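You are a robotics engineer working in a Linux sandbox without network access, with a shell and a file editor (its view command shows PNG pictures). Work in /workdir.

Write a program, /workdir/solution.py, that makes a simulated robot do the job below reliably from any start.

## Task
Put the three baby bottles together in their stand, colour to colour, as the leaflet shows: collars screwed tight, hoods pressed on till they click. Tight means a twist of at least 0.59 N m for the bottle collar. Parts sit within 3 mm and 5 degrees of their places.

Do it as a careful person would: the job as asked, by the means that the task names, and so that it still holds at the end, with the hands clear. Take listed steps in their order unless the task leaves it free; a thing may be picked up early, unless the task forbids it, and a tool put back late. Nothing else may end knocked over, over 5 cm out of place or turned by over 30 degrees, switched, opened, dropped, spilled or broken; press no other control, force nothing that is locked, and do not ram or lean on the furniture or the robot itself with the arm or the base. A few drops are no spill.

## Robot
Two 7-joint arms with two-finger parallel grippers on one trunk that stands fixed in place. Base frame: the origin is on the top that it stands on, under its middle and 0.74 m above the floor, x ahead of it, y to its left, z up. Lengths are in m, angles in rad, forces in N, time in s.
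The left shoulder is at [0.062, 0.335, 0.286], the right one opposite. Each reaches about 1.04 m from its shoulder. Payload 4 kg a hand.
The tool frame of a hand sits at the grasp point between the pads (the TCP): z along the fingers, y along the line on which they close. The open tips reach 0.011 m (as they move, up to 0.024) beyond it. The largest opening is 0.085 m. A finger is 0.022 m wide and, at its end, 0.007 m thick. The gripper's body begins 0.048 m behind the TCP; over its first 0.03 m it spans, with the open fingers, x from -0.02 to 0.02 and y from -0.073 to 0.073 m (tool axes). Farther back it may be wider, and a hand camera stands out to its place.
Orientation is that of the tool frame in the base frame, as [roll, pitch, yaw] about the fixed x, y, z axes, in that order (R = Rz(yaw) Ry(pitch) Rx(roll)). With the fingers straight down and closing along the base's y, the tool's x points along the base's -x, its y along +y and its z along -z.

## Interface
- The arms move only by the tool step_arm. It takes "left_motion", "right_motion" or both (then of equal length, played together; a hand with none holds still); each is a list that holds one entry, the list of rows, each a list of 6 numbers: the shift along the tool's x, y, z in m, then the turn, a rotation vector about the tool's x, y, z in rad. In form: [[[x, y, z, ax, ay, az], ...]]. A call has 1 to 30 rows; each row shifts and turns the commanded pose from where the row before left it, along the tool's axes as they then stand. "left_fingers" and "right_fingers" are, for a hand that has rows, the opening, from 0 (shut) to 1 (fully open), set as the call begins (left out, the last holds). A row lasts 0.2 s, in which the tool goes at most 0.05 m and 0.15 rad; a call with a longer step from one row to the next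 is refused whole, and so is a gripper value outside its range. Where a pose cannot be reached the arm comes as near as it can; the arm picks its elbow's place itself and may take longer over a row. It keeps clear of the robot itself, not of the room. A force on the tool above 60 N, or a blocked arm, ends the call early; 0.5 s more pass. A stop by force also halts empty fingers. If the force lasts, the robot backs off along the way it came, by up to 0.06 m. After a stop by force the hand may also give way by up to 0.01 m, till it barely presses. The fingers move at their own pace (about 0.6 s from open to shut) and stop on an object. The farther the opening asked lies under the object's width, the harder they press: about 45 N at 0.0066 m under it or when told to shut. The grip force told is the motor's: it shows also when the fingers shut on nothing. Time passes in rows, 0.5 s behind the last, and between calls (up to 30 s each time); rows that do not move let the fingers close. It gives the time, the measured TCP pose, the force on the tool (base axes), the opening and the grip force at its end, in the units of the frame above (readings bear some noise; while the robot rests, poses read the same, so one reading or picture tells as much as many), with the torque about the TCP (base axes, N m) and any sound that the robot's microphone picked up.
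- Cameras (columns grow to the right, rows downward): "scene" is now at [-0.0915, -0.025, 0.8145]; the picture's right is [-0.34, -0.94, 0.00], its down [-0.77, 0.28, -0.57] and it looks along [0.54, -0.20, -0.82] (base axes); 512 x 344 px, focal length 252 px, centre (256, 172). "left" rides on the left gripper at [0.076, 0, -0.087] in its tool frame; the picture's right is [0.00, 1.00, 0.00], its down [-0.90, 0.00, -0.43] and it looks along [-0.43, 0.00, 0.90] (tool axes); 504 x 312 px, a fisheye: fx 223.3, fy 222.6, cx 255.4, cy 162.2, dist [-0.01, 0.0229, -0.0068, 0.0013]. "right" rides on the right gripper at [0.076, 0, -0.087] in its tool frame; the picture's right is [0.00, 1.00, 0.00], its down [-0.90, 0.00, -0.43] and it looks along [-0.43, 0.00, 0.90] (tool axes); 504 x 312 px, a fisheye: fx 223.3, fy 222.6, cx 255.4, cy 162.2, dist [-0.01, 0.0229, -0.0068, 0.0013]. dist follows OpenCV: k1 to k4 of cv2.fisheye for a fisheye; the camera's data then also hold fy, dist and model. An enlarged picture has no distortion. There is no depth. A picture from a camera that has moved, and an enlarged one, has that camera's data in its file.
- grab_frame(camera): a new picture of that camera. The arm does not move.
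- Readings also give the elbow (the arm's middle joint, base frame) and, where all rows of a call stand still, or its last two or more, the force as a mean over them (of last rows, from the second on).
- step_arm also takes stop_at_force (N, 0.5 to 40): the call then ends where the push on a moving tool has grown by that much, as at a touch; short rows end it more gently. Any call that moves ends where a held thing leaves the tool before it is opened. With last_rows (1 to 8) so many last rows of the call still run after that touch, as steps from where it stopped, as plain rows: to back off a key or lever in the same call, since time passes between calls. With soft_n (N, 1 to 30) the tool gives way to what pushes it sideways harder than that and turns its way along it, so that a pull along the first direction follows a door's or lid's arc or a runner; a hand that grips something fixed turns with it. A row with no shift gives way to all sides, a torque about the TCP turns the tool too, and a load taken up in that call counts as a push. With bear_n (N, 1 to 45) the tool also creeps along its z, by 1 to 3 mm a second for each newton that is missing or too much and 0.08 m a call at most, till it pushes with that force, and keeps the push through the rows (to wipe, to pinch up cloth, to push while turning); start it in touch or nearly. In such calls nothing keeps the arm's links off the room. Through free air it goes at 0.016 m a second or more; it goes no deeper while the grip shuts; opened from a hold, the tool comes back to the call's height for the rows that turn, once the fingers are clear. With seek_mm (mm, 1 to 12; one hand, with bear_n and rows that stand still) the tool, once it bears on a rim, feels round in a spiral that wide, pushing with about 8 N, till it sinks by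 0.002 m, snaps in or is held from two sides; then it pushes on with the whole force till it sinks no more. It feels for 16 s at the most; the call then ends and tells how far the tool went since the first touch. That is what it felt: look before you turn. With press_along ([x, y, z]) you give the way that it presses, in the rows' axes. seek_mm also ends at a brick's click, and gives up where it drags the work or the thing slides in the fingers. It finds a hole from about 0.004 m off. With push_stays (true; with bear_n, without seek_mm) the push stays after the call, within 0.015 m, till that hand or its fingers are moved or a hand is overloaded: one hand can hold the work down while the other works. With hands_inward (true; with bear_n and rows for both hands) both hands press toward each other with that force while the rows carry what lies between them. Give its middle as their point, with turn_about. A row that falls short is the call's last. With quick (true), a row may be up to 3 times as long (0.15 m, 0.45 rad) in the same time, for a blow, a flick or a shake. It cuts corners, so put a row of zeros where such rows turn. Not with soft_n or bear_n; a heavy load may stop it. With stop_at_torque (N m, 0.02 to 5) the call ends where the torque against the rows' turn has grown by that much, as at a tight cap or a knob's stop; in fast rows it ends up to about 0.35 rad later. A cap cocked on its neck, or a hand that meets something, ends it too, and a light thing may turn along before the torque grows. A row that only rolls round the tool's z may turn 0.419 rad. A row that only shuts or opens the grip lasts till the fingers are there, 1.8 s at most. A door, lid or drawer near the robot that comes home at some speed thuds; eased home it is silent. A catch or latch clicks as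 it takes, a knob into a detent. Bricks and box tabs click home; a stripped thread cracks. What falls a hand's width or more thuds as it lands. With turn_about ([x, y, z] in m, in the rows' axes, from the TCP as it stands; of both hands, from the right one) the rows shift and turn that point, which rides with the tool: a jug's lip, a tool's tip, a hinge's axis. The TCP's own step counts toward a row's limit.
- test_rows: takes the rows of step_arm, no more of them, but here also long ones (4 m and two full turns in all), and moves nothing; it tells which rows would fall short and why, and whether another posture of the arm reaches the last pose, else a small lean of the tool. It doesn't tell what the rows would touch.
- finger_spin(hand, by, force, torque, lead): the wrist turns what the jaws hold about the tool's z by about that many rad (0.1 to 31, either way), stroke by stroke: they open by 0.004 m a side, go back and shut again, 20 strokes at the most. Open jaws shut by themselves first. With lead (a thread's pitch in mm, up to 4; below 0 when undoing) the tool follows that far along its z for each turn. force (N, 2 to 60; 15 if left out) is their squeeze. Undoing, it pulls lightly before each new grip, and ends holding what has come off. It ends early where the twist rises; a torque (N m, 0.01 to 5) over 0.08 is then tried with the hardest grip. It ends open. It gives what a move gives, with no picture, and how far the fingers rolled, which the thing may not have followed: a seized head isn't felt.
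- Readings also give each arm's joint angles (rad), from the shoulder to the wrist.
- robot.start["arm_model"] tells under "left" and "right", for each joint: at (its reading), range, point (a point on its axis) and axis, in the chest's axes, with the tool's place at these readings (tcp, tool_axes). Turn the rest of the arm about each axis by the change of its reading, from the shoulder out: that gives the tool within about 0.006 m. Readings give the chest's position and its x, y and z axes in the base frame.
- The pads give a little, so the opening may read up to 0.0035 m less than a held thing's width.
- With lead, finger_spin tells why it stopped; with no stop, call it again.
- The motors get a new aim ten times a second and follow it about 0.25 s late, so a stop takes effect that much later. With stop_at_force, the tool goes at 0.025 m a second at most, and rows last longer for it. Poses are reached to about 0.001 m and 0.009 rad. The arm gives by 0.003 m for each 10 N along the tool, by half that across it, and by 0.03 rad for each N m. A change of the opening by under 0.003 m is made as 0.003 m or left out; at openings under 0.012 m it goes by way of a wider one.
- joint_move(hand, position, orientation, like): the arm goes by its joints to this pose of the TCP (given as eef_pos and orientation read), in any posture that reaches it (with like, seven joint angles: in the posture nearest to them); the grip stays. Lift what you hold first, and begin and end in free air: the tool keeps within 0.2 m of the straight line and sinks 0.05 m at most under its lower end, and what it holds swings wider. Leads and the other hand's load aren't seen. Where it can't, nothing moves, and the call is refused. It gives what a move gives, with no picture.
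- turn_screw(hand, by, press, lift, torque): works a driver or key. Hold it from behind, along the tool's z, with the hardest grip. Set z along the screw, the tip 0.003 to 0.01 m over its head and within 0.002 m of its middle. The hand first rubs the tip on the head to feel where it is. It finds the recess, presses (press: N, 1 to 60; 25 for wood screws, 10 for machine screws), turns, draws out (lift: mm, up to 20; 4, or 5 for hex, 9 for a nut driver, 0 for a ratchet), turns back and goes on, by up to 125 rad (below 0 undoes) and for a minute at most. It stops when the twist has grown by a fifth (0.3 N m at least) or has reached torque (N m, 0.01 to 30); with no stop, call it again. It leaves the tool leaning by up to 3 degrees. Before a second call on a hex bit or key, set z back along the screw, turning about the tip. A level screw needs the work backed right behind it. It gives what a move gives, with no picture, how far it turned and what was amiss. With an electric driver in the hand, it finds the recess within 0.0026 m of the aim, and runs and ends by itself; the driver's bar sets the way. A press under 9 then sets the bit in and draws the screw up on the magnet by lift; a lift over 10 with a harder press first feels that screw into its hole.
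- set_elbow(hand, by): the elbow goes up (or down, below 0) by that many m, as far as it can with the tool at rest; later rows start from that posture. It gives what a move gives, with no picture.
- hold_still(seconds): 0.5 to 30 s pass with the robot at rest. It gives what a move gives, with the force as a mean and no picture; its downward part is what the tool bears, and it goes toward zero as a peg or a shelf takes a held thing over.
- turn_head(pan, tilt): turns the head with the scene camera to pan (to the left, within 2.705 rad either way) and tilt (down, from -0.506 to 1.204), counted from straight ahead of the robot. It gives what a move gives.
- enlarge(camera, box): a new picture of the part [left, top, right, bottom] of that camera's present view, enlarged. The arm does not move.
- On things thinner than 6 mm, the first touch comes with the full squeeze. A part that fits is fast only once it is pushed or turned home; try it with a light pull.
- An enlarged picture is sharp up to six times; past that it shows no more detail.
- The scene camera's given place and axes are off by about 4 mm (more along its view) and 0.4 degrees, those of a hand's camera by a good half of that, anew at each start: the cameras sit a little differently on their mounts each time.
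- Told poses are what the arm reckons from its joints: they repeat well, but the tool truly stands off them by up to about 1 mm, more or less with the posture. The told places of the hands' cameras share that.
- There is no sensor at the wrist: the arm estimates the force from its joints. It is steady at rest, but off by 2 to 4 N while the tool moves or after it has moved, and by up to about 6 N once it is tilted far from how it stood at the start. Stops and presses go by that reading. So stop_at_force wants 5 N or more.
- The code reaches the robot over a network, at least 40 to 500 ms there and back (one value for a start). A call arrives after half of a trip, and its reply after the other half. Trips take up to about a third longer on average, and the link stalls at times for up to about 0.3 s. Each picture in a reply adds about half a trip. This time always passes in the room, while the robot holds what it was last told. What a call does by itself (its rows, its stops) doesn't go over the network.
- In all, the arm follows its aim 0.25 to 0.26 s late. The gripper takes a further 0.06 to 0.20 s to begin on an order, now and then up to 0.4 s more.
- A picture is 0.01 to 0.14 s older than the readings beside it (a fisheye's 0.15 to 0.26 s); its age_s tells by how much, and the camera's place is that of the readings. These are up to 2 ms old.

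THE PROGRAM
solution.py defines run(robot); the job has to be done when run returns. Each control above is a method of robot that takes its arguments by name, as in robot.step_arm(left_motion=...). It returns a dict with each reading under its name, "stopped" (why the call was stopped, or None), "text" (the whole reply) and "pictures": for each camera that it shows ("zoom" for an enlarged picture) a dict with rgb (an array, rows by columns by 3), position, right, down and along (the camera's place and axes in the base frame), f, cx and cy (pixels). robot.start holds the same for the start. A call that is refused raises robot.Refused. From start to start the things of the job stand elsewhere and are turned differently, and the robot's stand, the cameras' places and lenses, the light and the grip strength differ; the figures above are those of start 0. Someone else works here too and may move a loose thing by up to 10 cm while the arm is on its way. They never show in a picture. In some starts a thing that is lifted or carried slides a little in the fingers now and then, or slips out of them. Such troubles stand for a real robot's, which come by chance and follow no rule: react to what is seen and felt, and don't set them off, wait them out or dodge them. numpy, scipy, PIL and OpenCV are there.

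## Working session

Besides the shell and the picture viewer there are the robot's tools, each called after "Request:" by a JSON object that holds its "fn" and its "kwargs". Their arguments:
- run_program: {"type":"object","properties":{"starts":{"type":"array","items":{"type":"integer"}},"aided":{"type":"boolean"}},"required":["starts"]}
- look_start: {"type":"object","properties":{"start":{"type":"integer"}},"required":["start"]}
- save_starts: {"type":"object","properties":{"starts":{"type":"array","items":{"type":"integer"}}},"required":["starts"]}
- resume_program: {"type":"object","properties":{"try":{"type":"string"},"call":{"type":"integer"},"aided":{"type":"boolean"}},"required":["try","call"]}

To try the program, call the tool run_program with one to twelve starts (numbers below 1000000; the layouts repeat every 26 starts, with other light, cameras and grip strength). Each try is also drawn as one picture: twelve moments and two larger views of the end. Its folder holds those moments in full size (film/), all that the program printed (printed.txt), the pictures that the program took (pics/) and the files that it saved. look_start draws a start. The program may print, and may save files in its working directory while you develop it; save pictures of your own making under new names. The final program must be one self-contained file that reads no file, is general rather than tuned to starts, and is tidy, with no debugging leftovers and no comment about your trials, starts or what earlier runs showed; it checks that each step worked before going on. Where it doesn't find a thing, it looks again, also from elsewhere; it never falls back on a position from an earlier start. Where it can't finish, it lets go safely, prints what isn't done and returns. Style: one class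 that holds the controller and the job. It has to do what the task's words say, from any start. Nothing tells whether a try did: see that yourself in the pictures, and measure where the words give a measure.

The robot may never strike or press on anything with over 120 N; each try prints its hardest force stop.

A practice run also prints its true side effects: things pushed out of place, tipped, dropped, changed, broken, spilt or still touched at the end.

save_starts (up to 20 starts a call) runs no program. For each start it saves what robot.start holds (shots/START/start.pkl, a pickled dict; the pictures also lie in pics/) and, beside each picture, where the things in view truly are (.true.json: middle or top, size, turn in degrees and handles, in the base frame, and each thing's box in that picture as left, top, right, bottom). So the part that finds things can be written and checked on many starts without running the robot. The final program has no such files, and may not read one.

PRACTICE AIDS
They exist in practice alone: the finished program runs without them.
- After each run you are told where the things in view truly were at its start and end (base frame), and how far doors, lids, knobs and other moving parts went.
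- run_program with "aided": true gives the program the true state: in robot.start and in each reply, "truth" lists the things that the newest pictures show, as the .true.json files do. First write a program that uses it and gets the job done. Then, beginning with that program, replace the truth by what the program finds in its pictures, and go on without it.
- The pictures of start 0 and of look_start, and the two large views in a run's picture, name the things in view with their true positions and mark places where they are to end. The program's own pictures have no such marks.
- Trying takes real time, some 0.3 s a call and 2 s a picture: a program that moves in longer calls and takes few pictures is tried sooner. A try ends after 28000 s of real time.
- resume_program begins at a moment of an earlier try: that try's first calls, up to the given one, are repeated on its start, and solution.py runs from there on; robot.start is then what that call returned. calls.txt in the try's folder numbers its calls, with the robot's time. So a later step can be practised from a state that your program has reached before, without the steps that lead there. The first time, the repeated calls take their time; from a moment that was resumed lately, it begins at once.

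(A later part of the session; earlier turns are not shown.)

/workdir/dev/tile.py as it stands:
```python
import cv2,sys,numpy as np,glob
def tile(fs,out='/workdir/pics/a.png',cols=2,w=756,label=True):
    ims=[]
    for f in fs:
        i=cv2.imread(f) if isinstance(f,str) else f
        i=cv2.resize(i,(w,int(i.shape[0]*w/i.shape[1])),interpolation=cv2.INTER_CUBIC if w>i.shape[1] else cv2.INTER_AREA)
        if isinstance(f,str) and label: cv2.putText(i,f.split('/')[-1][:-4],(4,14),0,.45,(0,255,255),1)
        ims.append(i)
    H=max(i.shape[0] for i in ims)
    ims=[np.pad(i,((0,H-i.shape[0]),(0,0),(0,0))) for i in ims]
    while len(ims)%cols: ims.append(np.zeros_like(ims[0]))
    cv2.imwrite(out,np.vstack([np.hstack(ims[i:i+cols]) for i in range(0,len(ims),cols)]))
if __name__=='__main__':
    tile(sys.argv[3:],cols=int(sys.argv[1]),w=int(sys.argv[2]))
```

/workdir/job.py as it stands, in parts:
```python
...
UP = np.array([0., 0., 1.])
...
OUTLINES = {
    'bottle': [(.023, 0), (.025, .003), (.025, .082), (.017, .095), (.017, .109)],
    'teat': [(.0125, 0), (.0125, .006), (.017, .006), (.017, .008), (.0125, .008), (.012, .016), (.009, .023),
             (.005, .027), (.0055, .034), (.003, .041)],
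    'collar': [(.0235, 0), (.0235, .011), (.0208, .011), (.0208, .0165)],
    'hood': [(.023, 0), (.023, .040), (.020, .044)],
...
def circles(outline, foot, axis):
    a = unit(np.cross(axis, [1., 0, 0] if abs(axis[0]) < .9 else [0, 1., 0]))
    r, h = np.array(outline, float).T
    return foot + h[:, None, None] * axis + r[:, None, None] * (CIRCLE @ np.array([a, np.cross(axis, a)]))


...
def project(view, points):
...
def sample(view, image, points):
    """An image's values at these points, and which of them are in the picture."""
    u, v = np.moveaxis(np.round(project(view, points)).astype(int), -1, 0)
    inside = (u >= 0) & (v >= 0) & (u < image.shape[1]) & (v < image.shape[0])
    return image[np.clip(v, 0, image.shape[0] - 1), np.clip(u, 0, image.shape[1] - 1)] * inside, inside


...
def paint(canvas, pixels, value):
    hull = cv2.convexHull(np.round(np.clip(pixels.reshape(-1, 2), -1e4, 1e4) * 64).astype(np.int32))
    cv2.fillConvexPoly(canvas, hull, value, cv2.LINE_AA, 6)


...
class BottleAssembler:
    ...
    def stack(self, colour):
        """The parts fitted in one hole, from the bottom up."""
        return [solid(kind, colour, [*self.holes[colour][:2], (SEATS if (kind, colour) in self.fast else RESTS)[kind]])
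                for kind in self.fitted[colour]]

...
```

Request:
{"fn": "run_program", "kwargs": {"starts": [53,55,59,62,66,68,72,76], "aided": true}}

```text
start 53: the program ran to its end; ended at 837 s after 426 calls; force stops 0; side effects: none; picture: runs/023_start53/film.png
truly, at the start (base frame, m): bottle stand middle [0.218, -0.056, 0.017], turned -88.0 degrees; baby bottle middle [0.231, -0.388, 0.055], turned 173.0 degrees; bottle teat middle [0.31, -0.159, 0.021], turned 179.0 degrees; baby bottle middle [0.202, -0.263, 0.055], turned -56.0 degrees; bottle teat middle [0.121, -0.208, 0.021], turned -8.0 degrees; baby bottle middle [0.327, -0.255, 0.055], turned -92.0 degrees; bottle teat middle [0.023, -0.243, 0.021], turned -95.0 degrees; bottle collar middle [0.031, 0.178, 0.009], turned -41.0 degrees; bottle hood middle [0.117, 0.047, 0.022], turned 77.0 degrees; bottle collar middle [0.265, 0.227, 0.009], turned 92.0 degrees; bottle hood middle [0.383, 0.15, 0.022], turned -91.0 degrees; bottle collar middle [0.216, 0.157, 0.009], turned -106.0 degrees; bottle hood middle [0.138, 0.164, 0.022], turned 130.0 degrees; bottle leaflet middle [0.477, -0.186, 0.133], turned -93.0 degrees; mirror pane middle [0.36, -0.638, 0.093], turned 0.0 degrees; slotted block middle [0.36, -0.64, 0.015], turned 0.0 degrees
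truly, at the end (base frame, m): bottle stand middle [0.219, -0.057, 0.017], turned -88.0 degrees; baby bottle middle [0.216, 0.025, 0.061], turned 153.0 degrees; bottle teat middle [0.216, 0.025, 0.129], turned 153.0 degrees; baby bottle middle [0.219, -0.058, 0.061], turned -57.0 degrees; bottle teat middle [0.218, -0.058, 0.129], turned -86.0 degrees; baby bottle middle [0.222, -0.139, 0.061], turned -128.0 degrees; bottle collar middle [0.216, 0.025, 0.111], turned 38.0 degrees; bottle hood middle [0.216, 0.025, 0.136], turned 110.0 degrees; bottle collar middle [0.219, -0.058, 0.111], turned -118.0 degrees; bottle hood middle [0.219, -0.058, 0.136], turned -89.0 degrees; bottle collar middle [0.222, -0.139, 0.111], turned 72.0 degrees; bottle hood middle [0.222, -0.139, 0.136], turned 102.0 degrees
Starting the step anew: no clear way there
real 822s [4, 4, 4] 6 ['bottle slid -5', 'no clear way there@136']

start 55: the program ran to its end; ended at 893 s after 458 calls; force stops 0; side effects: none; picture: runs/023_start55/film.png
truly, at the start (base frame, m): bottle stand middle [0.238, -0.18, 0.017], turned -90.0 degrees; baby bottle middle [0.151, -0.218, 0.055], turned 177.0 degrees; bottle teat middle [0.125, -0.042, 0.021], turned 133.0 degrees; baby bottle middle [0.332, -0.358, 0.055], turned -172.0 degrees; bottle teat middle [0.194, -0.016, 0.021], turned 153.0 degrees; baby bottle middle [0.021, -0.227, 0.055], turned -72.0 degrees; bottle teat middle [0.06, -0.095, 0.021], turned -130.0 degrees; bottle collar middle [0.232, 0.306, 0.009], turned 167.0 degrees; bottle hood middle [0.154, 0.064, 0.022], turned -105.0 degrees; bottle collar middle [0.464, 0.245, 0.009], turned -47.0 degrees; bottle hood middle [0.31, 0.102, 0.022], turned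 131.0 degrees; bottle collar middle [0.032, 0.175, 0.009], turned -16.0 degrees; bottle hood middle [0.266, 0.206, 0.022], turned 31.0 degrees; bottle leaflet middle [0.492, -0.141, 0.133], turned -93.0 degrees; mirror pane middle [0.36, -0.588, 0.093], turned 0.0 degrees; slotted block middle [0.36, -0.59, 0.015], turned 0.0 degrees
truly, at the end (base frame, m): bottle stand middle [0.24, -0.182, 0.017], turned -88.0 degrees; baby bottle middle [0.237, -0.099, 0.061], turned 118.0 degrees; bottle teat middle [0.237, -0.099, 0.129], turned 102.0 degrees; baby bottle middle [0.24, -0.182, 0.061], turned 178.0 degrees; bottle teat middle [0.24, -0.182, 0.129], turned 103.0 degrees; baby bottle middle [0.243, -0.264, 0.061], turned 169.0 degrees; bottle teat middle [0.243, -0.264, 0.129], turned -116.0 degrees; bottle collar middle [0.237, -0.099, 0.111], turned -44.0 degrees; bottle hood middle [0.237, -0.099, 0.136], turned -100.0 degrees; bottle collar middle [0.24, -0.182, 0.111], turned 60.0 degrees; bottle hood middle [0.24, -0.182, 0.136], turned 105.0 degrees; bottle collar middle [0.243, -0.264, 0.111], turned 122.0 degrees; bottle hood middle [0.243, -0.264, 0.136], turned 8.0 degrees
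Starting the step anew: the fingers missed the collar
real 847s [4, 4, 4] 6 ['bottle slid 6', 'the fingers missed the collar@313', 'hood slid -2']

start 59: the program ran to its end; ended at 1025 s after 482 calls; force stops 0; side effects: none; picture: runs/023_start59/film.png
truly, at the start (base frame, m): bottle stand middle [0.185, 0.34, 0.017], turned 90.0 degrees; baby bottle middle [0.079, 0.459, 0.055], turned 63.0 degrees; bottle teat middle [0.282, 0.4, 0.021], turned 109.0 degrees; baby bottle middle [0.178, 0.525, 0.055], turned -71.0 degrees; bottle teat middle [0.319, 0.493, 0.021], turned 60.0 degrees; baby bottle middle [0.175, 0.652, 0.055], turned 8.0 degrees; bottle teat middle [0.248, 0.529, 0.021], turned 23.0 degrees; bottle collar middle [0.373, 0.299, 0.009], turned 65.0 degrees; bottle hood middle [0.003, 0.126, 0.022], turned 108.0 degrees; bottle collar middle [0.105, 0.203, 0.009], turned 93.0 degrees; bottle hood middle [0.291, 0.194, 0.022], turned -151.0 degrees; bottle collar middle [0.332, 0.009, 0.009], turned -40.0 degrees; bottle hood middle [0.145, 0.049, 0.022], turned -12.0 degrees
truly, at the end (base frame, m): bottle stand middle [0.187, 0.34, 0.017], turned 91.0 degrees; baby bottle middle [0.188, 0.259, 0.061], turned -53.0 degrees; bottle teat middle [0.188, 0.259, 0.129], turned 36.0 degrees; baby bottle middle [0.187, 0.341, 0.061], turned -107.0 degrees; bottle teat middle [0.186, 0.423, 0.129], turned 42.0 degrees; baby bottle middle [0.185, 0.423, 0.061], turned 24.0 degrees; bottle teat middle [0.187, 0.341, 0.129], turned -1.0 degrees; bottle collar middle [0.188, 0.259, 0.111], turned -180.0 degrees; bottle hood middle [0.188, 0.259, 0.136], turned 32.0 degrees; bottle collar middle [0.187, 0.341, 0.111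], turned -14.0 degrees; bottle hood middle [0.187, 0.341, 0.136], turned 126.0 degrees; bottle collar middle [0.185, 0.423, 0.111], turned 180.0 degrees; bottle hood middle [0.185, 0.423, 0.136], turned 96.0 degrees
real 961s [4, 4, 4] 6 ['loose']

start 62: the program ran to its end; ended at 890 s after 523 calls; force stops 0; side effects: none; picture: runs/023_start62/film.png
truly, at the start (base frame, m): bottle stand middle [0.725, -0.148, 0.017], turned -169.0 degrees; baby bottle middle [0.834, -0.032, 0.055], turned 106.0 degrees; bottle teat middle [0.545, -0.164, 0.021], turned 122.0 degrees; baby bottle middle [0.578, -0.038, 0.055], turned 89.0 degrees; bottle teat middle [0.408, -0.11, 0.021], turned 80.0 degrees; baby bottle middle [0.878, -0.29, 0.055], turned -178.0 degrees; bottle teat middle [0.475, -0.132, 0.021], turned 144.0 degrees; bottle collar middle [0.458, -0.04, 0.009], turned -163.0 degrees; bottle hood middle [0.19, 0.005, 0.022], turned -46.0 degrees; bottle collar middle [0.486, -0.245, 0.009], turned 83.0 degrees; bottle hood middle [0.376, -0.263, 0.022], turned 81.0 degrees; bottle collar middle [0.42, -0.339, 0.009], turned -16.0 degrees; bottle hood middle [0.377, 0.053, 0.022], turned 112.0 degrees; bottle leaflet middle [0.667, 0.15, 0.133], turned 10.0 degrees
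truly, at the end (base frame, m): bottle stand middle [0.725, -0.147, 0.017], turned -169.0 degrees; baby bottle middle [0.805, -0.131, 0.061], turned 68.0 degrees; bottle teat middle [0.805, -0.132, 0.129], turned 92.0 degrees; baby bottle middle [0.726, -0.147, 0.061], turned 22.0 degrees; bottle teat middle [0.645, -0.163, 0.129], turned 39.0 degrees; baby bottle middle [0.645, -0.163, 0.061], turned 175.0 degrees; bottle teat middle [0.726, -0.147, 0.129], turned 76.0 degrees; bottle collar middle [0.805, -0.131, 0.111], turned -31.0 degrees; bottle hood middle [0.805, -0.131, 0.136], turned -59.0 degrees; bottle collar middle [0.726, -0.147, 0.111], turned -156.0 degrees; bottle hood middle [0.726, -0.147, 0.136], turned 92.0 degrees; bottle collar middle [0.645, -0.163, 0.111], turned 166.0 degrees; bottle hood middle [0.645, -0.163, 0.136], turned 44.0 degrees
real 983s [4, 4, 4] 6 ['bottle slid 4', 'loose', 'loose', 'loose', 'hood slid -2']

start 66: the program ran to its end; ended at 784 s after 452 calls; force stops 0; side effects: none; picture: runs/023_start66/film.png
truly, at the start (base frame, m): bottle stand middle [0.58, -0.142, 0.017], turned -1.0 degrees; baby bottle middle [0.915, -0.118, 0.055], turned 23.0 degrees; bottle teat middle [0.821, -0.313, 0.021], turned -162.0 degrees; baby bottle middle [0.623, -0.24, 0.055], turned -41.0 degrees; bottle teat middle [0.415, -0.148, 0.021], turned 17.0 degrees; baby bottle middle [0.763, -0.073, 0.055], turned 42.0 degrees; bottle teat middle [0.685, -0.045, 0.021], turned 61.0 degrees; bottle collar middle [0.277, -0.273, 0.009], turned -9.0 degrees; bottle hood middle [0.321, -0.191, 0.022], turned -36.0 degrees; bottle collar middle [0.32, -0.064, 0.009], turned -62.0 degrees; bottle hood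 middle [0.601, -0.032, 0.022], turned 173.0 degrees; bottle collar middle [0.449, -0.337, 0.009], turned 162.0 degrees; bottle hood middle [0.207, -0.073, 0.022], turned -101.0 degrees; bottle leaflet middle [0.602, 0.162, 0.133], turned 15.0 degrees
truly, at the end (base frame, m): bottle stand middle [0.581, -0.143, 0.017], turned 0.0 degrees; baby bottle middle [0.499, -0.143, 0.061], turned -43.0 degrees; baby bottle middle [0.582, -0.144, 0.061], turned -47.0 degrees; bottle teat middle [0.581, -0.144, 0.129], turned 58.0 degrees; baby bottle middle [0.664, -0.144, 0.061], turned 10.0 degrees; bottle teat middle [0.498, -0.143, 0.129], turned 12.0 degrees; bottle collar middle [0.499, -0.143, 0.111], turned 155.0 degrees; bottle hood middle [0.499, -0.143, 0.136], turned -18.0 degrees; bottle collar middle [0.582, -0.144, 0.111], turned 64.0 degrees; bottle hood middle [0.582, -0.144, 0.136], turned 169.0 degrees; bottle collar middle [0.664, -0.144, 0.111], turned -41.0 degrees; bottle hood middle [0.664, -0.144, 0.136], turned -133.0 degrees
real 868s [4, 4, 4] 6 ['bottle slid 4', 'teat slid -3', 'loose', 'loose', 'loose']

start 68: the program ran to its end; ended at 271 s after 167 calls; force stops 0; side effects: none; picture: runs/023_start68/film.png
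truly, at the start (base frame, m): bottle stand middle [0.21, -0.539, 0.017], turned -90.0 degrees; baby bottle middle [0.334, -0.752, 0.055], turned -106.0 degrees; bottle teat middle [0.219, -0.248, 0.021], turned -14.0 degrees; baby bottle middle [0.178, -0.833, 0.055], turned 41.0 degrees; bottle teat middle [0.014, -0.422, 0.021], turned -65.0 degrees; baby bottle middle [0.089, -0.55, 0.055], turned -145.0 degrees; bottle teat middle [0.205, -0.732, 0.021], turned 80.0 degrees; bottle collar middle [0.153, -0.365, 0.009], turned 179.0 degrees; bottle hood middle [0.311, -0.256, 0.022], turned 16.0 degrees; bottle collar middle [0.292, -0.445, 0.009], turned -173.0 degrees; bottle hood middle [0.244, -0.179, 0.022], turned 40.0 degrees; bottle collar middle [0.325, -0.345, 0.009], turned -135.0 degrees; bottle hood middle [0.148, -0.258, 0.022], turned 98.0 degrees; bottle leaflet middle [0.49, -0.487, 0.133], turned -91.0 degrees
truly, at the end (base frame, m): bottle stand middle [0.21, -0.539, 0.017], turned -90.0 degrees; baby bottle middle [0.334, -0.752, 0.055], turned -106.0 degrees; bottle teat middle [0.219, -0.248, 0.021], turned -14.0 degrees; baby bottle middle [0.178, -0.833, 0.055], turned 41.0 degrees; bottle teat middle [0.014, -0.422, 0.021], turned -65.0 degrees; baby bottle middle [0.089, -0.55, 0.055], turned -145.0 degrees; bottle teat middle [0.205, -0.732, 0.021], turned 80.0 degrees; bottle collar middle [0.153, -0.365, 0.009], turned 179.0 degrees; bottle hood middle [0.311, -0.256, 0.022], turned 16.0 degrees; bottle collar middle [0.292, -0.445, 0.009], turned -173.0 degrees; bottle hood middle [0.244, -0.179, 0.022], turned 40.0 degrees; bottle collar middle [0.325, -0.345, 0.009], turned -135.0 degrees; bottle hood middle [0.148, -0.258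, 0.022], turned 98.0 degrees
Starting the step anew: the green ring was not where it had been seen
Starting the step anew: the green ring was not where it had been seen
Starting the step anew: the green ring was not where it had been seen
Starting the step anew: the green ring was not where it had been seen
Starting the step anew: the green ring was not where it had been seen
Starting the step anew: the green ring was not where it had been seen
Starting the step anew: the green ring was not where it had been seen
real 184s [0, 0, 0] 0 ['the green ring was not where it had been seen@25', 'the green ring was not where it had been seen@48', 'the green ring was not where it had been seen@71', 'the green ring was not where it had been seen@94', 'the green ring was not where it had been seen@117', 'the green ring was not where it had been seen@140', 'the green ring was not where it had been seen@163']

start 72: the program ran to its end; ended at 800 s after 458 calls; force stops 0; side effects: none; picture: runs/023_start72/film.png
truly, at the start (base frame, m): bottle stand middle [0.555, 0.436, 0.017], turned -132.0 degrees; baby bottle middle [0.668, 0.262, 0.055], turned 30.0 degrees; bottle teat middle [0.55, 0.08, 0.021], turned 149.0 degrees; baby bottle middle [0.62, 0.349, 0.055], turned -131.0 degrees; bottle teat middle [0.756, 0.39, 0.021], turned -113.0 degrees; baby bottle middle [0.72, 0.567, 0.055], turned -85.0 degrees; bottle teat middle [0.544, 0.274, 0.021], turned -57.0 degrees; bottle collar middle [0.471, 0.239, 0.009], turned 142.0 degrees; bottle hood middle [0.237, 0.357, 0.022], turned 177.0 degrees; bottle collar middle [0.343, 0.059, 0.009], turned 18.0 degrees; bottle hood middle [0.393, 0.14, 0.022], turned 58.0 degrees; bottle collar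 middle [0.359, 0.223, 0.009], turned 65.0 degrees; bottle hood middle [0.613, 0.142, 0.022], turned -26.0 degrees; bottle leaflet middle [0.392, 0.598, 0.133], turned 59.0 degrees
truly, at the end (base frame, m): bottle stand middle [0.556, 0.435, 0.017], turned -132.0 degrees; baby bottle middle [0.611, 0.497, 0.061], turned 33.0 degrees; bottle teat middle [0.556, 0.436, 0.129], turned 150.0 degrees; baby bottle middle [0.556, 0.436, 0.061], turned -145.0 degrees; bottle teat middle [0.5, 0.373, 0.129], turned -135.0 degrees; baby bottle middle [0.501, 0.374, 0.061], turned -124.0 degrees; bottle teat middle [0.611, 0.497, 0.129], turned -57.0 degrees; bottle collar middle [0.611, 0.497, 0.111], turned -35.0 degrees; bottle hood middle [0.611, 0.497, 0.136], turned -92.0 degrees; bottle collar middle [0.556, 0.436, 0.111], turned -157.0 degrees; bottle hood middle [0.556, 0.436, 0.136], turned 102.0 degrees; bottle collar middle [0.501, 0.374, 0.111], turned -124.0 degrees; bottle hood middle [0.501, 0.374, 0.136], turned 5.0 degrees
Starting the step anew: the fingers missed the collar
real 869s [4, 4, 4] 6 ['loose', 'the fingers missed the collar@288', 'loose']

start 76: the program ran to its end; ended at 875 s after 452 calls; force stops 0; side effects: none; picture: runs/023_start76/film.png
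truly, at the start (base frame, m): bottle stand middle [0.224, -0.157, 0.017], turned -69.0 degrees; baby bottle middle [0.184, -0.332, 0.055], turned 0.0 degrees; bottle teat middle [0.006, -0.094, 0.021], turned -17.0 degrees; baby bottle middle [0.251, -0.384, 0.055], turned -178.0 degrees; bottle teat middle [-0.025, -0.271, 0.021], turned 31.0 degrees; baby bottle middle [0.117, -0.428, 0.055], turned 45.0 degrees; bottle teat middle [0.077, -0.244, 0.021], turned 21.0 degrees; bottle collar middle [0.213, 0.118, 0.009], turned -16.0 degrees; bottle hood middle [0.053, 0.086, 0.022], turned 9.0 degrees; bottle collar middle [0.26, 0.045, 0.009], turned -110.0 degrees; bottle hood middle [0.16, 0.031, 0.022], turned -144.0 degrees; bottle collar middle [-0.009, 0.181, 0.009], turned -162.0 degrees; bottle hood middle [0.352, 0.117, 0.022], turned 80.0 degrees; bottle leaflet middle [0.449, -0.207, 0.133], turned -99.0 degrees; mirror pane middle [0.31, -0.688, 0.093], turned 0.0 degrees; slotted block middle [0.31, -0.69, 0.015], turned 0.0 degrees
truly, at the end (base frame, m): bottle stand middle [0.223, -0.158, 0.017], turned -69.0 degrees; baby bottle middle [0.193, -0.081, 0.061], turned 43.0 degrees; baby bottle middle [0.222, -0.158, 0.061], turned -125.0 degrees; baby bottle middle [0.253, -0.235, 0.061], turned 7.0 degrees; bottle collar middle [0.193, -0.081, 0.111], turned 126.0 degrees; bottle hood middle [0.193, -0.081, 0.136], turned -28.0 degrees; bottle collar middle [0.222, -0.158, 0.111], turned 8.0 degrees; bottle hood middle [0.222, -0.158, 0.136], turned -171.0 degrees; bottle hood middle [0.253, -0.235, 0.136], turned 39.0 degrees
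Starting the step anew: the green hood was not where it had been seen
real 846s [4, 4, 4] 6 ['the green hood was not where it had been seen@384']
```

```bash
cd /workdir/runs; sed -n 8,18p 023_start68/log.txt | cut -c1-330; for s in 53 55 72 76; do echo "--- $s"; n=$(grep -n "== recover" 023_start$s/log.txt | head -1 | cut -d: -f1); sed -n "$((n-7)),$((n+1))p" 023_start$s/log.txt | cut -c1-190; done; grep -h "== search" 023_start59/log.txt | cut -c1-200
```

```text
== look_from right [ 0.3868 -0.3591  0.42  ] -0.07 0.05
  #18 jr0  p(315.5 -521.6 465.8) y-0.65 t0.04 F(1 0 1) T(0.06 0.08 0.11) w85.3 g0
  #19 sr7 fing=85 p(386.4 -359.0 420.9) y-0.08 t0.05 F(-0 1 -1) T(-0.01 -0.15 -0.09) w85.3 g0
== search True leaflet [ 0.3993 -0.4887 -1.5636] holes {'green': '(210 -619)', 'blue': '(209 -539)', 'pink': '(208 -457)'}
     b hood(247 -181) 0.90 e4; b bottle(181 -837) 0.87 e5; p bottle(332 -752) 0.86 e2; g hood(146 -261) 0.85 e3; p hood(314 -257) 0.84 e3; a teat(218 -250) 0.83 e2; b collar(295 -447) 0.79 e4; a teat(15 -423) 0.78 e1; g collar(328 -347) 0.76 e4; a teat(205 -729) 0.75 e3; p collar(151 -366) 0.73 e2; g bottle(89 -556) 0.53 e6
== calibrate right
  #24 sr27 fing=85 p(207.2 -618.7 103.8) y3.01 t0.00 F(-0 2 -1) T(-0.03 -0.10 0.09) w85.3 g0
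  FIT0@25 loc green ring s0.66 v1.00 x(211.9 -619.1) err(1.9 2.4) dz34.0 tilt0 
  mount (0.0) misfit (0.00)
== recover the green ring was not where it had been seen
  #26 sr1 fing=85 p(207.4 -618.7 103.9) y3.01 t0.00 F(-0 2 -1) T(-0.01 -0.11 0.09) w85.3 g0
--- 53
  FIT34@132 loc blue collar s0.88 v1.00 x(265.2 226.2) err(0.2 -0.8) dz0.0 tilt0 
  #133 sr19 fing=85 p(261.0 231.3 85.8) y-2.87 t0.00 F(0 0 -1) T(-0.09 0.06 0.01) w85.1 g0
  FIT35@134 loc blue collar s0.92 v1.00 x(265.2 227.1) err(0.2 0.1) dz0.0 tilt0 
  #135 sr4 fing=85 p(323.6 246.3 106.3) y-2.87 t-0.00 F(-1 -1 0) T(0.15 -0.07 -0.12) w85.1 g0
  FIT36@136 loc blue collar s0.89 v1.00 x(265.5 227.3) err(0.5 0.3) dz0.0 tilt0 
  mount (0.6 -0.1 -0.6 1.0 -0.2 -2.5) misfit (0.26)
== take amber teat (20 -246 0) 2.1 -0.52
== recover no clear way there
  #137 sr1 fing=85 p(323.4 246.3 106.4) y-2.87 t-0.00 F(-1 -1 0) T(0.14 -0.08 -0.12) w85.1 g0
--- 55
  #307 sr21 fing=62 p(36.8 168.1 95.7) y2.17 t0.14 F(-1 -0 1) T(-0.05 -0.15 0.01) w62.1 g0
  FIT56@308 loc green collar s0.88 v1.00 x(32.2 175.8) err(0.2 0.8) dz0.0 tilt0 
  #309 sr4  p(33.5 174.2 50.9) y2.17 t0.14 F(-1 -1 2) T(0.06 -0.12 0.09) w62.1 g0
  #310 sr3 forc=12 p(33.6 173.8 24.8) y2.17 t0.14 F(1 -0 2) T(-0.01 0.06 -0.10) w62.1 g0
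  #311 sr2 fing=30 p(33.8 173.7 25.1) y2.17 t0.15 F(1 -2 1) T(0.21 0.07 -0.08) w30.1 g0
  #312 sr1 fing=62 p(33.8 173.7 25.0) y2.17 t0.15 F(0 -1 0) T(0.22 0.08 -0.09) w62.1 g0
  #313 sr4  p(33.4 174.3 95.0) y2.17 t0.15 F(-1 0 0) T(-0.01 -0.06 0.04) w62.1 g0
== recover the fingers missed the collar
  #314 sr1 fing=74.1 p(33.4 174.3 94.7) y2.17 t0.15 F(-1 0 0) T(0.00 -0.06 0.04) w73.9 g0
--- 72
  #282 sl12 fing=62 p(344.1 51.0 91.3) y-1.21 t-0.00 F(1 -1 -0) T(0.28 0.16 0.04) w62.1 g0
  FIT50@283 loc blue collar s0.90 v1.00 x(343.2 58.8) err(0.2 -0.2) dz0.0 tilt0 
  #284 sl4  p(343.3 59.1 50.3) y-1.21 t-0.00 F(1 -0 0) T(0.05 0.08 0.11) w62.1 g0
  #285 sl3 forc=12 p(343.5 58.3 23.1) y-1.21 t-0.00 F(0 -2 1) T(0.28 -0.06 0.14) w62.1 g0
  #286 sl2 fing=30 p(343.6 58.4 23.6) y-1.21 t0.01 F(-0 -1 2) T(0.20 -0.11 0.11) w29.9 g0
  #287 sl1 fing=62 p(343.5 58.4 23.5) y-1.21 t0.01 F(-0 -1 0) T(0.20 -0.09 0.10) w62.1 g0
  #288 sl4  p(343.2 57.7 93.5) y-1.21 t0.01 F(-1 -1 -1) T(0.03 -0.21 0.05) w62.1 g0
== recover the fingers missed the collar
  #289 sl1 fing=74.1 p(343.2 57.7 93.4) y-1.21 t0.01 F(-1 -1 -1) T(0.02 -0.19 0.06) w74.1 g0
--- 76
  #380 sr4  p(221.5 -158.0 225.4) y0.82 t0.00 F(0 -1 -1) T(-0.06 -0.21 0.21) w56.4 g0
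  #381 sr3  p(221.5 -158.0 225.3) y0.82 t0.00 F(0 -1 -2) T(-0.05 -0.21 0.20) w56.4 g0
  FIT67@382 loc blue hood s0.75 v1.00 x(221.9 -158.7 222.3 -158.7) err(-0.1 -0.7) dz0.0 tilt0 
  TRUE stand(223 -158) y-69 t0 z0.0; bottle(222 -158) y-125 t0 z0.006; teat(222 -158) y-84 t0 z0.109; collar(222 -158) y8 t0 z0.103; hood(222 -158) y-171 t0 z0.114;
== take green hood (355 118 0) 1.0 0.0
  #383 sr11 fing=62 p(352.3 119.3 106.6) y1.00 t-0.00 F(1 -0 -1) T(0.07 0.01 0.12) w62.4 g0
  FIT68@384 loc green hood s0.98 v0.15 x(411.0 156.9) err(0.0 0.9) dz0.0 tilt0 
== recover the green hood was not where it had been seen
  #385 sr1 fing=74.4 p(352.6 119.1 106.8) y1.00 t-0.00 F(0 -0 -1) T(0.14 -0.06 0.10) w74.2 g0
== search True leaflet [-0.0209  0.401   1.6044] holes {'green': '(182 425)', 'blue': '(184 351)', 'pink': '(183 267)'}
```

```bash
cd /workdir && cat dev/tight.py | head -30; python3 dev/tight.py runs/023_start59 runs/023_start62 runs/023_start66 runs/023_start72 | cut -c1-200
```

```text
import sys,re
for d in sys.argv[1:]:
    L=open(d+'/log.txt').read().split('\n'); print(d)
    for i,l in enumerate(L):
        if l.startswith('== tighten'):
            j=next(k for k in range(i,len(L)) if L[k].startswith('  tight') or L[k].startswith('== rec'))
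            B=L[i:j]; k=[n for n,x in enumerate(B) if 'torq=0.8' in x or 'torq=0.7' in x]
            if not k: continue
            k=k[0]; g=lambda x,p:(re.search(p,x) or [0,''])[1]
            print(' ',l[11:],'rel',g(L[i-1],r'REL (\S+)'),'->',g(L[j+1],r'REL (\S+)'),'bot',g(L[i-1],r'bottle (\S+)'),'->',g(L[j+1],r'bottle (\S+)'),'pushes',sum('2 bear' in x for x in B),'w',g(B[k],r' w(\S+ g\d+)'),'F',g(B[k-1],r'F(\(.*?\))'),'Tz',g(B[k-1],r'T\(.* (\S+?)\)'),'->',g(B[k],r'F(\(.*?\))'),g(B[k],r'T\(.* (\S+?)\) w'),'dz',round(float(g(B[k],r'p\(.*? (\S+)\)'))-float(g(B[k-1],r'p\(.*? (\S+)\)')),1),g(B[k],r'(row \d+)'))
runs/023_start59
runs/023_start62
  28 tilt 0.00 rel 182.0 -> 182.0 bot 25.0 -> 21.0 pushes 8 w 48.1 g41 F (14 2 26) Tz -0.16 -> (3 1 1) 0.13 dz -0.3 row 5
runs/023_start66
runs/023_start72
```

View /workdir/runs/023_start68/fits.png

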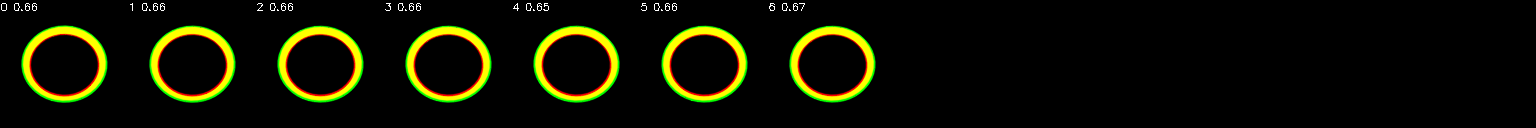

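```bash
cd /workdir && cat > dev/pk.py <<'E'
import pickle,glob,cv2,numpy as np,sys
sys.path.insert(0,'/workdir')
def load(d):
    out=[]
    with open(d+'/fits.pkl','rb') as f:
        while True:
            try: out.append(pickle.load(f))
            except EOFError: break
    for r in out: r['run']=d.split('start')[-1]
    return out
def view(r):
    v=dict(r['view']); v['rgb']=cv2.imdecode(v['png'],1); return v
E
python3 - <<'E'
import sys,glob; sys.path.insert(0,'dev'); from pk import *
for d in sorted(glob.glob('runs/023_*')):
    R=load(d); S={}
    for r in R:
        for t in r['truth']:
            if t.get('tilt',0)==0: S.setdefault(t['name'].split()[-1],t.get('size'))
    print(d[-2:],{k:v for k,v in S.items() if k not in('leaflet','pane','block')})
print(R[0]['truth'][0])
E
sed -i "s/'torq=0.8' in x or 'torq=0.7' in x/'17 bear' in x/" dev/tight.py; python3 dev/tight.py runs/023_start{53,55,59,62,66,72,76} | cut -c1-170
```

```text
53 {'stand': [0.25, 0.08, 0.034], 'bottle': [0.05, 0.05, 0.109], 'teat': [0.034, 0.034, 0.041], 'collar': [0.046, 0.046, 0.017], 'hood': [0.046, 0.046, 0.044]}
55 {'stand': [0.25, 0.08, 0.034], 'bottle': [0.05, 0.05, 0.109], 'teat': [0.034, 0.034, 0.041], 'collar': [0.046, 0.046, 0.017], 'hood': [0.046, 0.046, 0.044]}
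59 {'stand': [0.25, 0.08, 0.034], 'bottle': [0.05, 0.05, 0.109], 'teat': [0.034, 0.034, 0.041], 'collar': [0.046, 0.046, 0.017], 'hood': [0.046, 0.046, 0.044], 'bar': [0.232, 0.036, 0.024], 't-shirt': [0.163, 0.178, 0.02]}
62 {'stand': [0.25, 0.08, 0.034], 'bottle': [0.05, 0.05, 0.109], 'teat': [0.034, 0.034, 0.041], 'collar': [0.046, 0.046, 0.017], 'hood': [0.046, 0.046, 0.044]}
66 {'stand': [0.25, 0.08, 0.034], 'bottle': [0.05, 0.05, 0.109], 'teat': [0.034, 0.034, 0.041], 'collar': [0.046, 0.046, 0.017], 'hood': [0.046, 0.046, 0.044], 'bar': [0.232, 0.036, 0.024], 't-shirt': [0.163, 0.178, 0.02]}
68 {'stand': [0.25, 0.08, 0.034], 'bottle': [0.05, 0.05, 0.109], 'teat': [0.034, 0.034, 0.041], 'collar': [0.046, 0.046, 0.017], 'hood': [0.046, 0.046, 0.044]}
72 {'stand': [0.25, 0.08, 0.034], 'bottle': [0.05, 0.05, 0.109], 'teat': [0.034, 0.034, 0.041], 'collar': [0.046, 0.046, 0.017], 'hood': [0.046, 0.046, 0.044]}
76 {'stand': [0.25, 0.08, 0.034], 'bottle': [0.05, 0.05, 0.109], 'teat': [0.034, 0.034, 0.041], 'collar': [0.046, 0.046, 0.017], 'hood': [0.046, 0.046, 0.044]}
{'name': 'bottle stand', 'centre': [0.224, -0.157, 0.017], 'size': [0.25, 0.08, 0.034], 'yaw': -69.0, 'tilt': 0, 'foot_top_z': [0.0, 0.034]}
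runs/023_start53
  26 tilt 0.00 rel 305.0 -> 298.0 bot -49.0 -> -57.0 pushes 2 w 46.4 g46 F (-2 -10 27) Tz 0.00 -> (0 -3 3) -0.12 dz 0.1 row 11
  26 tilt 0.00 rel 204.0 -> 200.0 bot -118.0 -> -129.0 pushes 2 w 47.5 g46 F (-1 -14 28) Tz -0.23 -> (-0 -3 1) 0.00 dz 0.1 row 12
  26 tilt 0.00 rel 250.0 -> 245.0 bot 156.0 -> 153.0 pushes 6 w 46.4 g46 F (-5 14 25) Tz -0.10 -> (-2 -2 2) 0.04 dz 0.5 row 7
runs/023_start55
  26 tilt 0.00 rel 245.0 -> 243.0 bot -177.0 -> 176.0 pushes 6 w 46.4 g46 F (2 -10 25) Tz -0.23 -> (2 -0 0) 0.15 dz 0.0 row 12
  26 tilt 0.00 rel 203.0 -> 197.0 bot 123.0 -> 117.0 pushes 3 w 46.4 g47 F (-6 12 26) Tz 0.04 -> (-3 -1 4) -0.16 dz -1.8 row 17
  26 tilt 0.00 rel 317.0 -> 313.0 bot 176.0 -> 170.0 pushes 6 w 46.7 g46 F (1 -13 25) Tz -0.07 -> (1 -1 2) -0.02 dz 0.0 row 10
runs/023_start59
  26 tilt -0.17 rel 240.0 -> 237.0 bot -34.0 -> -48.0 pushes 0 w 46.8 g37 F (-2 -14 28) Tz 0.00 -> (-2 -17 28) 0.38 dz -1.0 
  28 tilt -0.17 rel 237.0 -> 234.0 bot -48.0 -> -53.0 pushes 2 w 46.3 g36 F (-3 -15 29) Tz -0.14 -> (-1 -4 2) 0.09 dz 0.1 row 8
  26 tilt -0.35 rel 159.0 -> 156.0 bot 38.0 -> 24.0 pushes 0 w 46.3 g37 F (-5 8 31) Tz -0.14 -> (-4 0 1) 0.01 dz -0.5 row 17
  26 tilt -0.52 rel 97.0 -> 93.0 bot -105.0 -> -107.0 pushes 2 w 47.3 g36 F (1 -13 26) Tz 0.06 -> (-0 -4 1) 0.18 dz 0.3 row 6
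runs/023_start62
  26 tilt 0.00 rel 358.0 -> 354.0 bot -172.0 -> 175.0 pushes 0 w 46.7 g41 F (-14 -4 28) Tz 0.03 -> (-12 -6 27) 0.43 dz -2.8 
  28 tilt 0.00 rel 354.0 -> 351.0 bot 175.0 -> 173.0 pushes 1 w 46.5 g40 F (-12 -4 29) Tz 0.00 -> (-1 -0 1) 0.02 dz 0.2 row 6
  26 tilt 0.00 rel 188.0 -> 183.0 bot 71.0 -> 46.0 pushes 5 w 47.6 g41 F (12 2 25) Tz 0.10 -> (13 0 26) 0.51 dz 0.2 
  28 tilt 0.00 rel 183.0 -> 182.0 bot 46.0 -> 28.0 pushes 6 w 47.6 g41 F (12 1 27) Tz 0.17 -> (13 0 28) 0.51 dz -2.7 
  28 tilt 0.00 rel 182.0 -> 182.0 bot 25.0 -> 21.0 pushes 8 w 48.1 g41 F (14 2 26) Tz -0.16 -> (3 1 1) 0.13 dz -0.3 row 5
  26 tilt 0.42 rel 269.0 -> 261.0 bot 77.0 -> 65.0 pushes 6 w 46.5 g41 F (12 2 25) Tz 0.02 -> (2 -2 1) 0.02 dz -1.0 row 17
runs/023_start66
  26 tilt 0.00 rel 120.0 -> 115.0 bot -37.0 -> -44.0 pushes 0 w 46.1 g49 F (-11 -4 26) Tz 0.05 -> (-2 -3 2) -0.03 dz -3.1 row 17
  28 tilt 0.00 rel 115.0 -> 112.0 bot -44.0 -> -49.0 pushes 0 w 46.7 g49 F (-9 -4 29) Tz 0.14 -> (-2 -3 2) -0.06 dz 0.2 row 7
  26 tilt 0.00 rel 316.0 -> 312.0 bot 37.0 -> 29.0 pushes 7 w 46.7 g49 F (16 -0 23) Tz 0.06 -> (18 -0 24) 0.36 dz -3.0 
  28 tilt 0.00 rel 312.0 -> 309.0 bot 29.0 -> 9.0 pushes 6 w 46.7 g49 F (14 -0 27) Tz -0.11 -> (2 0 1) 0.05 dz 0.2 row 17
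  26 tilt 0.00 rel 207.0 -> 204.0 bot -25.0 -> -39.0 pushes 0 w 46.4 g48 F (-10 7 27) Tz -0.13 -> (-11 3 27) 0.45 dz -1.7 
  28 tilt 0.00 rel 204.0 -> 198.0 bot -39.0 -> -44.0 pushes 3 w 46.4 g49 F (-12 8 28) Tz -0.02 -> (-2 1 4) -0.04 dz 0.2 row 9
runs/023_start72
  26 tilt 0.00 rel 296.0 -> 291.0 bot 49.0 -> 33.0 pushes 4 w 48.1 g50 F (7 8 25) Tz -0.06 -> (-2 2 -0) -0.09 dz -0.1 row 15
  26 tilt 0.00 rel 9.0 -> 5.0 bot -104.0 -> -121.0 pushes 0 w 46.0 g50 F (-10 -9 32) Tz -0.11 -> (-8 -9 28) 0.52 dz -1.0 
  28 tilt 0.00 rel 5.0 -> 359.0 bot -121.0 -> -125.0 pushes 3 w 46.5 g49 F (-11 -8 29) Tz 0.18 -> (-2 -3 1) 0.01 dz 0.4 row 8
  26 tilt 0.00 rel 356.0 -> 352.0 bot -126.0 -> -139.0 pushes 5 w 46.5 g50 F (6 8 25) Tz 0.08 -> (8 11 26) 0.42 dz -1.6 
  28 tilt 0.00 rel 352.0 -> 348.0 bot -139.0 -> -145.0 pushes 7 w 46.5 g50 F (7 10 27) Tz 0.03 -> (-2 0 2) 0.16 dz 0.2 row 8
runs/023_start76
  26 tilt 0.00 rel 140.0 -> 133.0 bot -115.0 -> -125.0 pushes 0 w 46.5 g41 F (-7 9 29) Tz 0.18 -> (-4 -0 2) 0.10 dz -0.5 row 17
  26 tilt 0.00 rel 89.0 -> 83.0 bot 60.0 -> 43.0 pushes 0 w 46.5 g41 F (-5 10 29) Tz -0.01 -> (-3 1 3) 0.20 dz -0.2 row 17
  26 tilt 0.00 rel 146.0 -> 140.0 bot 14.0 -> 7.0 pushes 1 w 46.9 g41 F (3 -11 25) Tz 0.28 -> (3 -4 0) 0.23 dz 0.1 row 9
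```

```bash
cd /workdir && cat >> dev/pk.py <<'E'
N={'bottle':'baby bottle','teat':'bottle teat','dome':'bottle teat','collar':'bottle collar','hood':'bottle hood','ring':'bottle stand'}
def true(r,top=None):
    top=top or r['things'][-1]
    T=[t for t in r['truth'] if t['name']==N[top.kind]]
    if not T or top.kind=='ring': return None
    t=min(T,key=lambda t:np.linalg.norm(np.array(t['centre'][:2])-top.foot[:2]))
    if np.linalg.norm(np.array(t['centre'][:2])-top.foot[:2])>.012 or t['tilt']>3: return None
    return np.r_[t['centre'][:2],t['foot_top_z'][0]]
def group(r):
    top=r['things'][-1]
    return (top.kind,r['tag'] if r['tag']!='loc' else 'pile' if len(r['things'])>1 or top.kind=='ring' else 'table')
def everything(pat='runs/023_*'): return [r for d in sorted(glob.glob('/workdir/'+pat)) for r in load(d)]
E
cat > dev/t_edge0.py <<'E'
from pk import *
from job import *
import collections
np.set_printoptions(precision=2,suppress=True)
A=everything(); G=collections.defaultdict(list)
for r in A:
    t=true(r)
    if t is not None and r['cal']: G[group(r)].append(r)
ims=[]
for g,L in sorted(G.items()):
    E=[]
    for r in L:
        e=(r['things'][-1].foot-true(r))*1000; R=r['pose'][1]; y=R[:,1]; x=np.cross(y,-UP)
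        E.append([e@x,e@y])
    E=np.array(E); print(g,len(L),'mean',E.mean(0),'sd',E.std(0),'max',abs(E).max(0),'score',np.percentile([r['score'] for r in L],[0,10,50]))
    if g in(('bottle','pile'),('bottle','table'),('hood','table'),('hood','took'),('hood','pile')):
        rs=np.arange(.008,.036,.00025); zs=np.arange(-.002,OUTLINES[g[0]][-1][1]+.004,.0005 if g[0]=='hood' else .001); M=0
        for r in L:
            v=view(r); im=cv2.GaussianBlur(np.log(v['rgb'].astype(np.float32)+20),(0,0),1.5)
            f=true(r); P=circles([(a,z) for z in zs for a in rs],f,UP); Q=circles([(a+.0006,z) for z in zs for a in rs],f,UP)
            a,i=sample(v,im[...,0],P); d=np.sqrt(sum((sample(v,im[...,c],P)[0]-sample(v,im[...,c],Q)[0])**2 for c in range(3)))*i
            M=M+np.minimum(d,.15).mean(1).reshape(len(zs),len(rs))
        M/=M.max(); pk=[(round(rs[j]*1000+.3,1),round(zs[i]*1000,1),round(float(M[i,j]),2)) for i,j in zip(*np.nonzero((M==cv2.dilate(M,np.ones((9,7))))&(M>.5)))]
        print('   peaks',[tuple(map(float,p)) for p in pk])
E
cd dev && python3 t_edge0.py
```

```text
('bottle', 'pile') 42 mean [0.31 0.27] sd [0.89 0.81] max [3.11 2.24] score [0.71 0.76 0.84]
   peaks [(33.8, 28.0, 0.87), (27.6, 29.0, 0.82), (21.3, 36.0, 0.5), (25.6, 36.0, 0.78), (30.6, 40.0, 0.53), (30.6, 69.0, 0.5), (26.1, 77.0, 0.81), (24.8, 83.0, 0.73), (16.8, 109.0, 1.0)]
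('bottle', 'slid') 21 mean [-0.94  0.3 ] sd [1.07 0.99] max [2.51 3.48] score [0.   0.13 0.88]
('bottle', 'table') 21 mean [-0.27  0.46] sd [0.6  0.76] max [1.1  2.55] score [0.79 0.81 0.9 ]
   peaks [(24.8, 1.0, 0.61), (25.6, 35.0, 0.65), (25.8, 76.0, 0.76), (25.1, 83.0, 0.71), (14.1, 95.0, 0.58), (17.1, 108.0, 1.0), (16.1, 109.0, 0.98)]
('bottle', 'took') 21 mean [-0.91  0.12] sd [0.78 0.67] max [2.24 1.42] score [0.   0.12 0.93]
('collar', 'pile') 84 mean [-0.27  0.3 ] sd [0.61 0.64] max [1.68 2.09] score [0.78 0.83 0.87]
('collar', 'slid') 21 mean [0.4  0.21] sd [0.39 0.71] max [1.12 1.67] score [0.76 0.87 0.93]
('collar', 'table') 23 mean [0.33 0.24] sd [0.37 0.57] max [1.08 1.22] score [0.8  0.84 0.89]
('collar', 'took') 21 mean [0.29 0.05] sd [0.47 0.66] max [1.25 1.39] score [0.76 0.85 0.9 ]
('hood', 'pile') 28 mean [0.15 0.24] sd [0.69 0.52] max [1.28 1.15] score [0.74 0.75 0.84]
   peaks [(25.3, -2.0, 0.52), (24.1, 0.0, 0.59), (30.1, 26.5, 0.5), (23.3, 40.0, 1.0)]
('hood', 'slid') 21 mean [-0.19  0.23] sd [0.67 0.7 ] max [1.8  1.55] score [0.76 0.83 0.93]
('hood', 'table') 22 mean [-0.29  0.09] sd [0.7  0.63] max [1.48 1.73] score [0.74 0.82 0.94]
   peaks [(23.8, -1.5, 0.51), (23.3, 39.5, 1.0)]
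('hood', 'took') 21 mean [-0.29 -0.05] sd [0.95 1.18] max [3.88 4.75] score [0.67 0.86 0.92]
   peaks [(22.8, -2.0, 0.6), (30.8, 33.5, 0.58), (25.3, 38.5, 0.69), (31.1, 39.5, 0.51), (21.6, 42.0, 1.0), (30.3, 44.5, 0.51), (25.3, 47.5, 0.7)]
('teat', 'pile') 42 mean [-0.13  0.31] sd [0.34 0.71] max [1.24 1.92] score [0.94 0.96 0.97]
('teat', 'slid') 21 mean [0.09 0.25] sd [0.78 0.66] max [1.65 1.7 ] score [0.81 0.81 0.89]
('teat', 'table') 21 mean [-0.1   0.35] sd [0.54 0.57] max [1.61 1.94] score [0.94 0.97 0.98]
('teat', 'took') 21 mean [-0.19  0.31] sd [0.63 0.57] max [1.51 1.28] score [0.85 0.87 0.9 ]
```

```bash
cd /workdir/dev && cat > t_edge1.py <<'E'
from pk import *
from job import *
import collections
np.set_printoptions(precision=2,suppress=True)
EDGES={'bottle':[(.0168,.109)],'hood':[(.0229,.0402),(.023,0)],'collar':[(.0235,.011),(.0208,.0165),(.0131,.0165)],'teat':[(.017,.008)]}
def trace(view,thing,ways,hidden,reach=.005,sat=.2):
    pixel=np.linalg.norm(thing.foot-view['position'])/view['f']
    image=cv2.GaussianBlur(np.log(view['rgb'].astype(np.float32)+20),(0,0),.00025/pixel)
    free=np.ones(image.shape[:2],np.uint8)
    for b in hidden: paint(free,project(view,b),0)
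    inner,outer=(circles([(r+d,z) for r,z in EDGES[thing.kind]],thing.foot,thing.axis).reshape(-1,3) for d in(-.0004,.0004))
    x=np.zeros(2)
    for step in (reach/12,reach/60):
        X=x+step*np.array(list(product(range(-12,13),repeat=2)))
        S=(X@ways)[:,None]
        a,b=(np.stack([sample(view,image[...,c],p+S)[0] for c in range(3)],-1) for p in(inner,outer))
        ok=sample(view,free,inner+S)[0]*sample(view,free,outer+S)[0]
        sc=(np.tanh(np.linalg.norm(a-b,axis=-1)/sat)*ok).sum(1)/(ok.sum(1)+5)
        x=X[sc.argmax()]
    return x,sc.max()
if __name__=='__main__':
  A=everything(); G=collections.defaultdict(list)
  for r in A:
    t=true(r)
    if t is not None and r['cal']: G[group(r)].append(r)
  for g,L in sorted(G.items()):
    E=[];S=[]
    for r in L:
        top=r['things'][-1]; R=r['pose'][1]; y=R[:,1]; x=np.cross(y,-UP)
        ways=np.array([y,top.axis if g[1]=='slid' else x])
        d,s=trace(view(r),top,ways,r['hidden']); S.append(s)
        e=(top.foot-true(r))*1000; f=e+d@ways*1000
        E.append([e@ways[1],e@y,f@ways[1],f@y])
    E=np.array(E); print(g,len(L),'mean',E.mean(0),'sd',E.std(0),'max',abs(E).max(0),'score',np.percentile(S,[0,50]))
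E
python3 t_edge1.py
```

```text
('bottle', 'pile') 42 mean [ 0.31  0.27  1.87 -0.18] sd [0.89 0.81 2.41 2.1 ] max [3.11 2.24 6.28 6.01] score [0.15 0.72]
('bottle', 'slid') 21 mean [ 0.82  0.3  -1.92 -2.06] sd [2.03 0.99 2.83 2.84] max [6.67 3.48 5.84 6.75] score [0.   0.59]
('bottle', 'table') 21 mean [-0.27  0.46  0.58  0.43] sd [0.6  0.76 0.5  0.82] max [1.1  2.55 1.69 2.88] score [0.74 0.81]
('bottle', 'took') 21 mean [-0.91  0.12 -2.44 -1.86] sd [0.78 0.67 3.72 3.09] max [2.24 1.42 8.24 6.87] score [0.   0.61]
('collar', 'pile') 84 mean [-0.27  0.3   0.22  0.14] sd [0.61 0.64 0.6  0.65] max [1.68 2.09 1.58 1.76] score [0.61 0.77]
('collar', 'slid') 21 mean [-0.21  0.21  0.16  0.19] sd [0.44 0.71 0.54 0.68] max [1.45 1.67 1.28 1.75] score [0.6  0.69]
('collar', 'table') 23 mean [0.33 0.24 0.25 0.16] sd [0.37 0.57 0.44 0.6 ] max [1.08 1.22 0.98 1.14] score [0.82 0.88]
('collar', 'took') 21 mean [ 0.29  0.05  0.13 -0.01] sd [0.47 0.66 0.68 0.68] max [1.25 1.39 1.92 1.39] score [0.71 0.76]
('hood', 'pile') 28 mean [ 0.15  0.24  1.47 -0.03] sd [0.69 0.52 0.89 0.57] max [1.28 1.15 3.12 1.11] score [0.48 0.6 ]
('hood', 'slid') 21 mean [-0.78  0.23 -0.18  0.06] sd [0.81 0.7  1.4  0.88] max [3.57 1.55 4.64 1.82] score [0.36 0.45]
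('hood', 'table') 22 mean [-0.29  0.09  1.09  0.04] sd [0.7  0.63 0.52 0.66] max [1.48 1.73 2.04 1.48] score [0.48 0.52]
('hood', 'took') 21 mean [-0.29 -0.05  0.    0.03] sd [0.95 1.18 1.08 0.72] max [3.88 4.75 3.09 1.68] score [0.34 0.44]
('teat', 'pile') 42 mean [-0.13  0.31  0.29  0.21] sd [0.34 0.71 0.41 0.72] max [1.24 1.92 1.48 1.92] score [0.6  0.85]
('teat', 'slid') 21 mean [ 0.06  0.25 -1.32  0.22] sd [0.61 0.66 1.28 0.64] max [2.08 1.7  2.83 1.63] score [0.53 0.63]
('teat', 'table') 21 mean [-0.1   0.35  0.04  0.27] sd [0.54 0.57 0.58 0.54] max [1.61 1.94 1.45 1.86] score [0.67 0.78]
('teat', 'took') 21 mean [-0.19  0.31  0.98  0.27] sd [0.63 0.57 0.94 0.69] max [1.51 1.28 3.21 1.69] score [0.51 0.61]
```

```bash
cd /workdir/dev && cat > t_edge2.py <<'E'
from t_edge1 import *
from tile import tile
import sys
A=everything(); g=tuple(sys.argv[1:3]); L=[r for r in A if r['cal'] and true(r) is not None and group(r)==g]
out=[]
for r in L:
    top=r['things'][-1]; R=r['pose'][1]; y=R[:,1]; x=np.cross(y,-UP); ways=np.array([y,x]); v=view(r)
    d,s=trace(v,top,ways,r['hidden']); e=np.linalg.norm(top.foot+d@ways-true(r)); im=v['rgb'][...,::-1].copy()
    for f,c in((true(r),(0,255,0)),(top.foot+d@ways,(0,0,255))):
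        for p in project(v,circles(EDGES[top.kind],f,UP)).reshape(-1,2): cv2.circle(im,tuple(int(a) for a in p),1,c,-1)
    for b in r['hidden']: cv2.polylines(im,[cv2.convexHull(project(v,b).reshape(-1,2).astype(np.int32))],True,(0,255,255),1)
    out.append((e,im))
out.sort(key=lambda t:-t[0]); print([round(e*1000,1) for e,_ in out])
tile([im for e,im in out[:6:2]+out[8:20:4]],cols=3,w=420)
E
python3 t_edge2.py bottle pile
```

```text
[np.float64(8.2), np.float64(7.8), np.float64(7.6), np.float64(7.5), np.float64(7.5), np.float64(7.2), np.float64(6.4), np.float64(5.7), np.float64(5.6), np.float64(5.6), np.float64(5.4), np.float64(5.0), np.float64(2.8), np.float64(2.5), np.float64(1.9), np.float64(1.6), np.float64(1.4), np.float64(1.4), np.float64(1.3), np.float64(1.3), np.float64(1.1), np.float64(1.1), np.float64(1.1), np.float64(1.0), np.float64(1.0), np.float64(0.9), np.float64(0.8), np.float64(0.7), np.float64(0.7), np.float64(0.6), np.float64(0.5), np.float64(0.5), np.float64(0.4), np.float64(0.3), np.float64(0.3), np.float64(0.3), np.float64(0.2), np.float64(0.2), np.float64(0.2), np.float64(0.2), np.float64(0.2), np.float64(0.2)]
```

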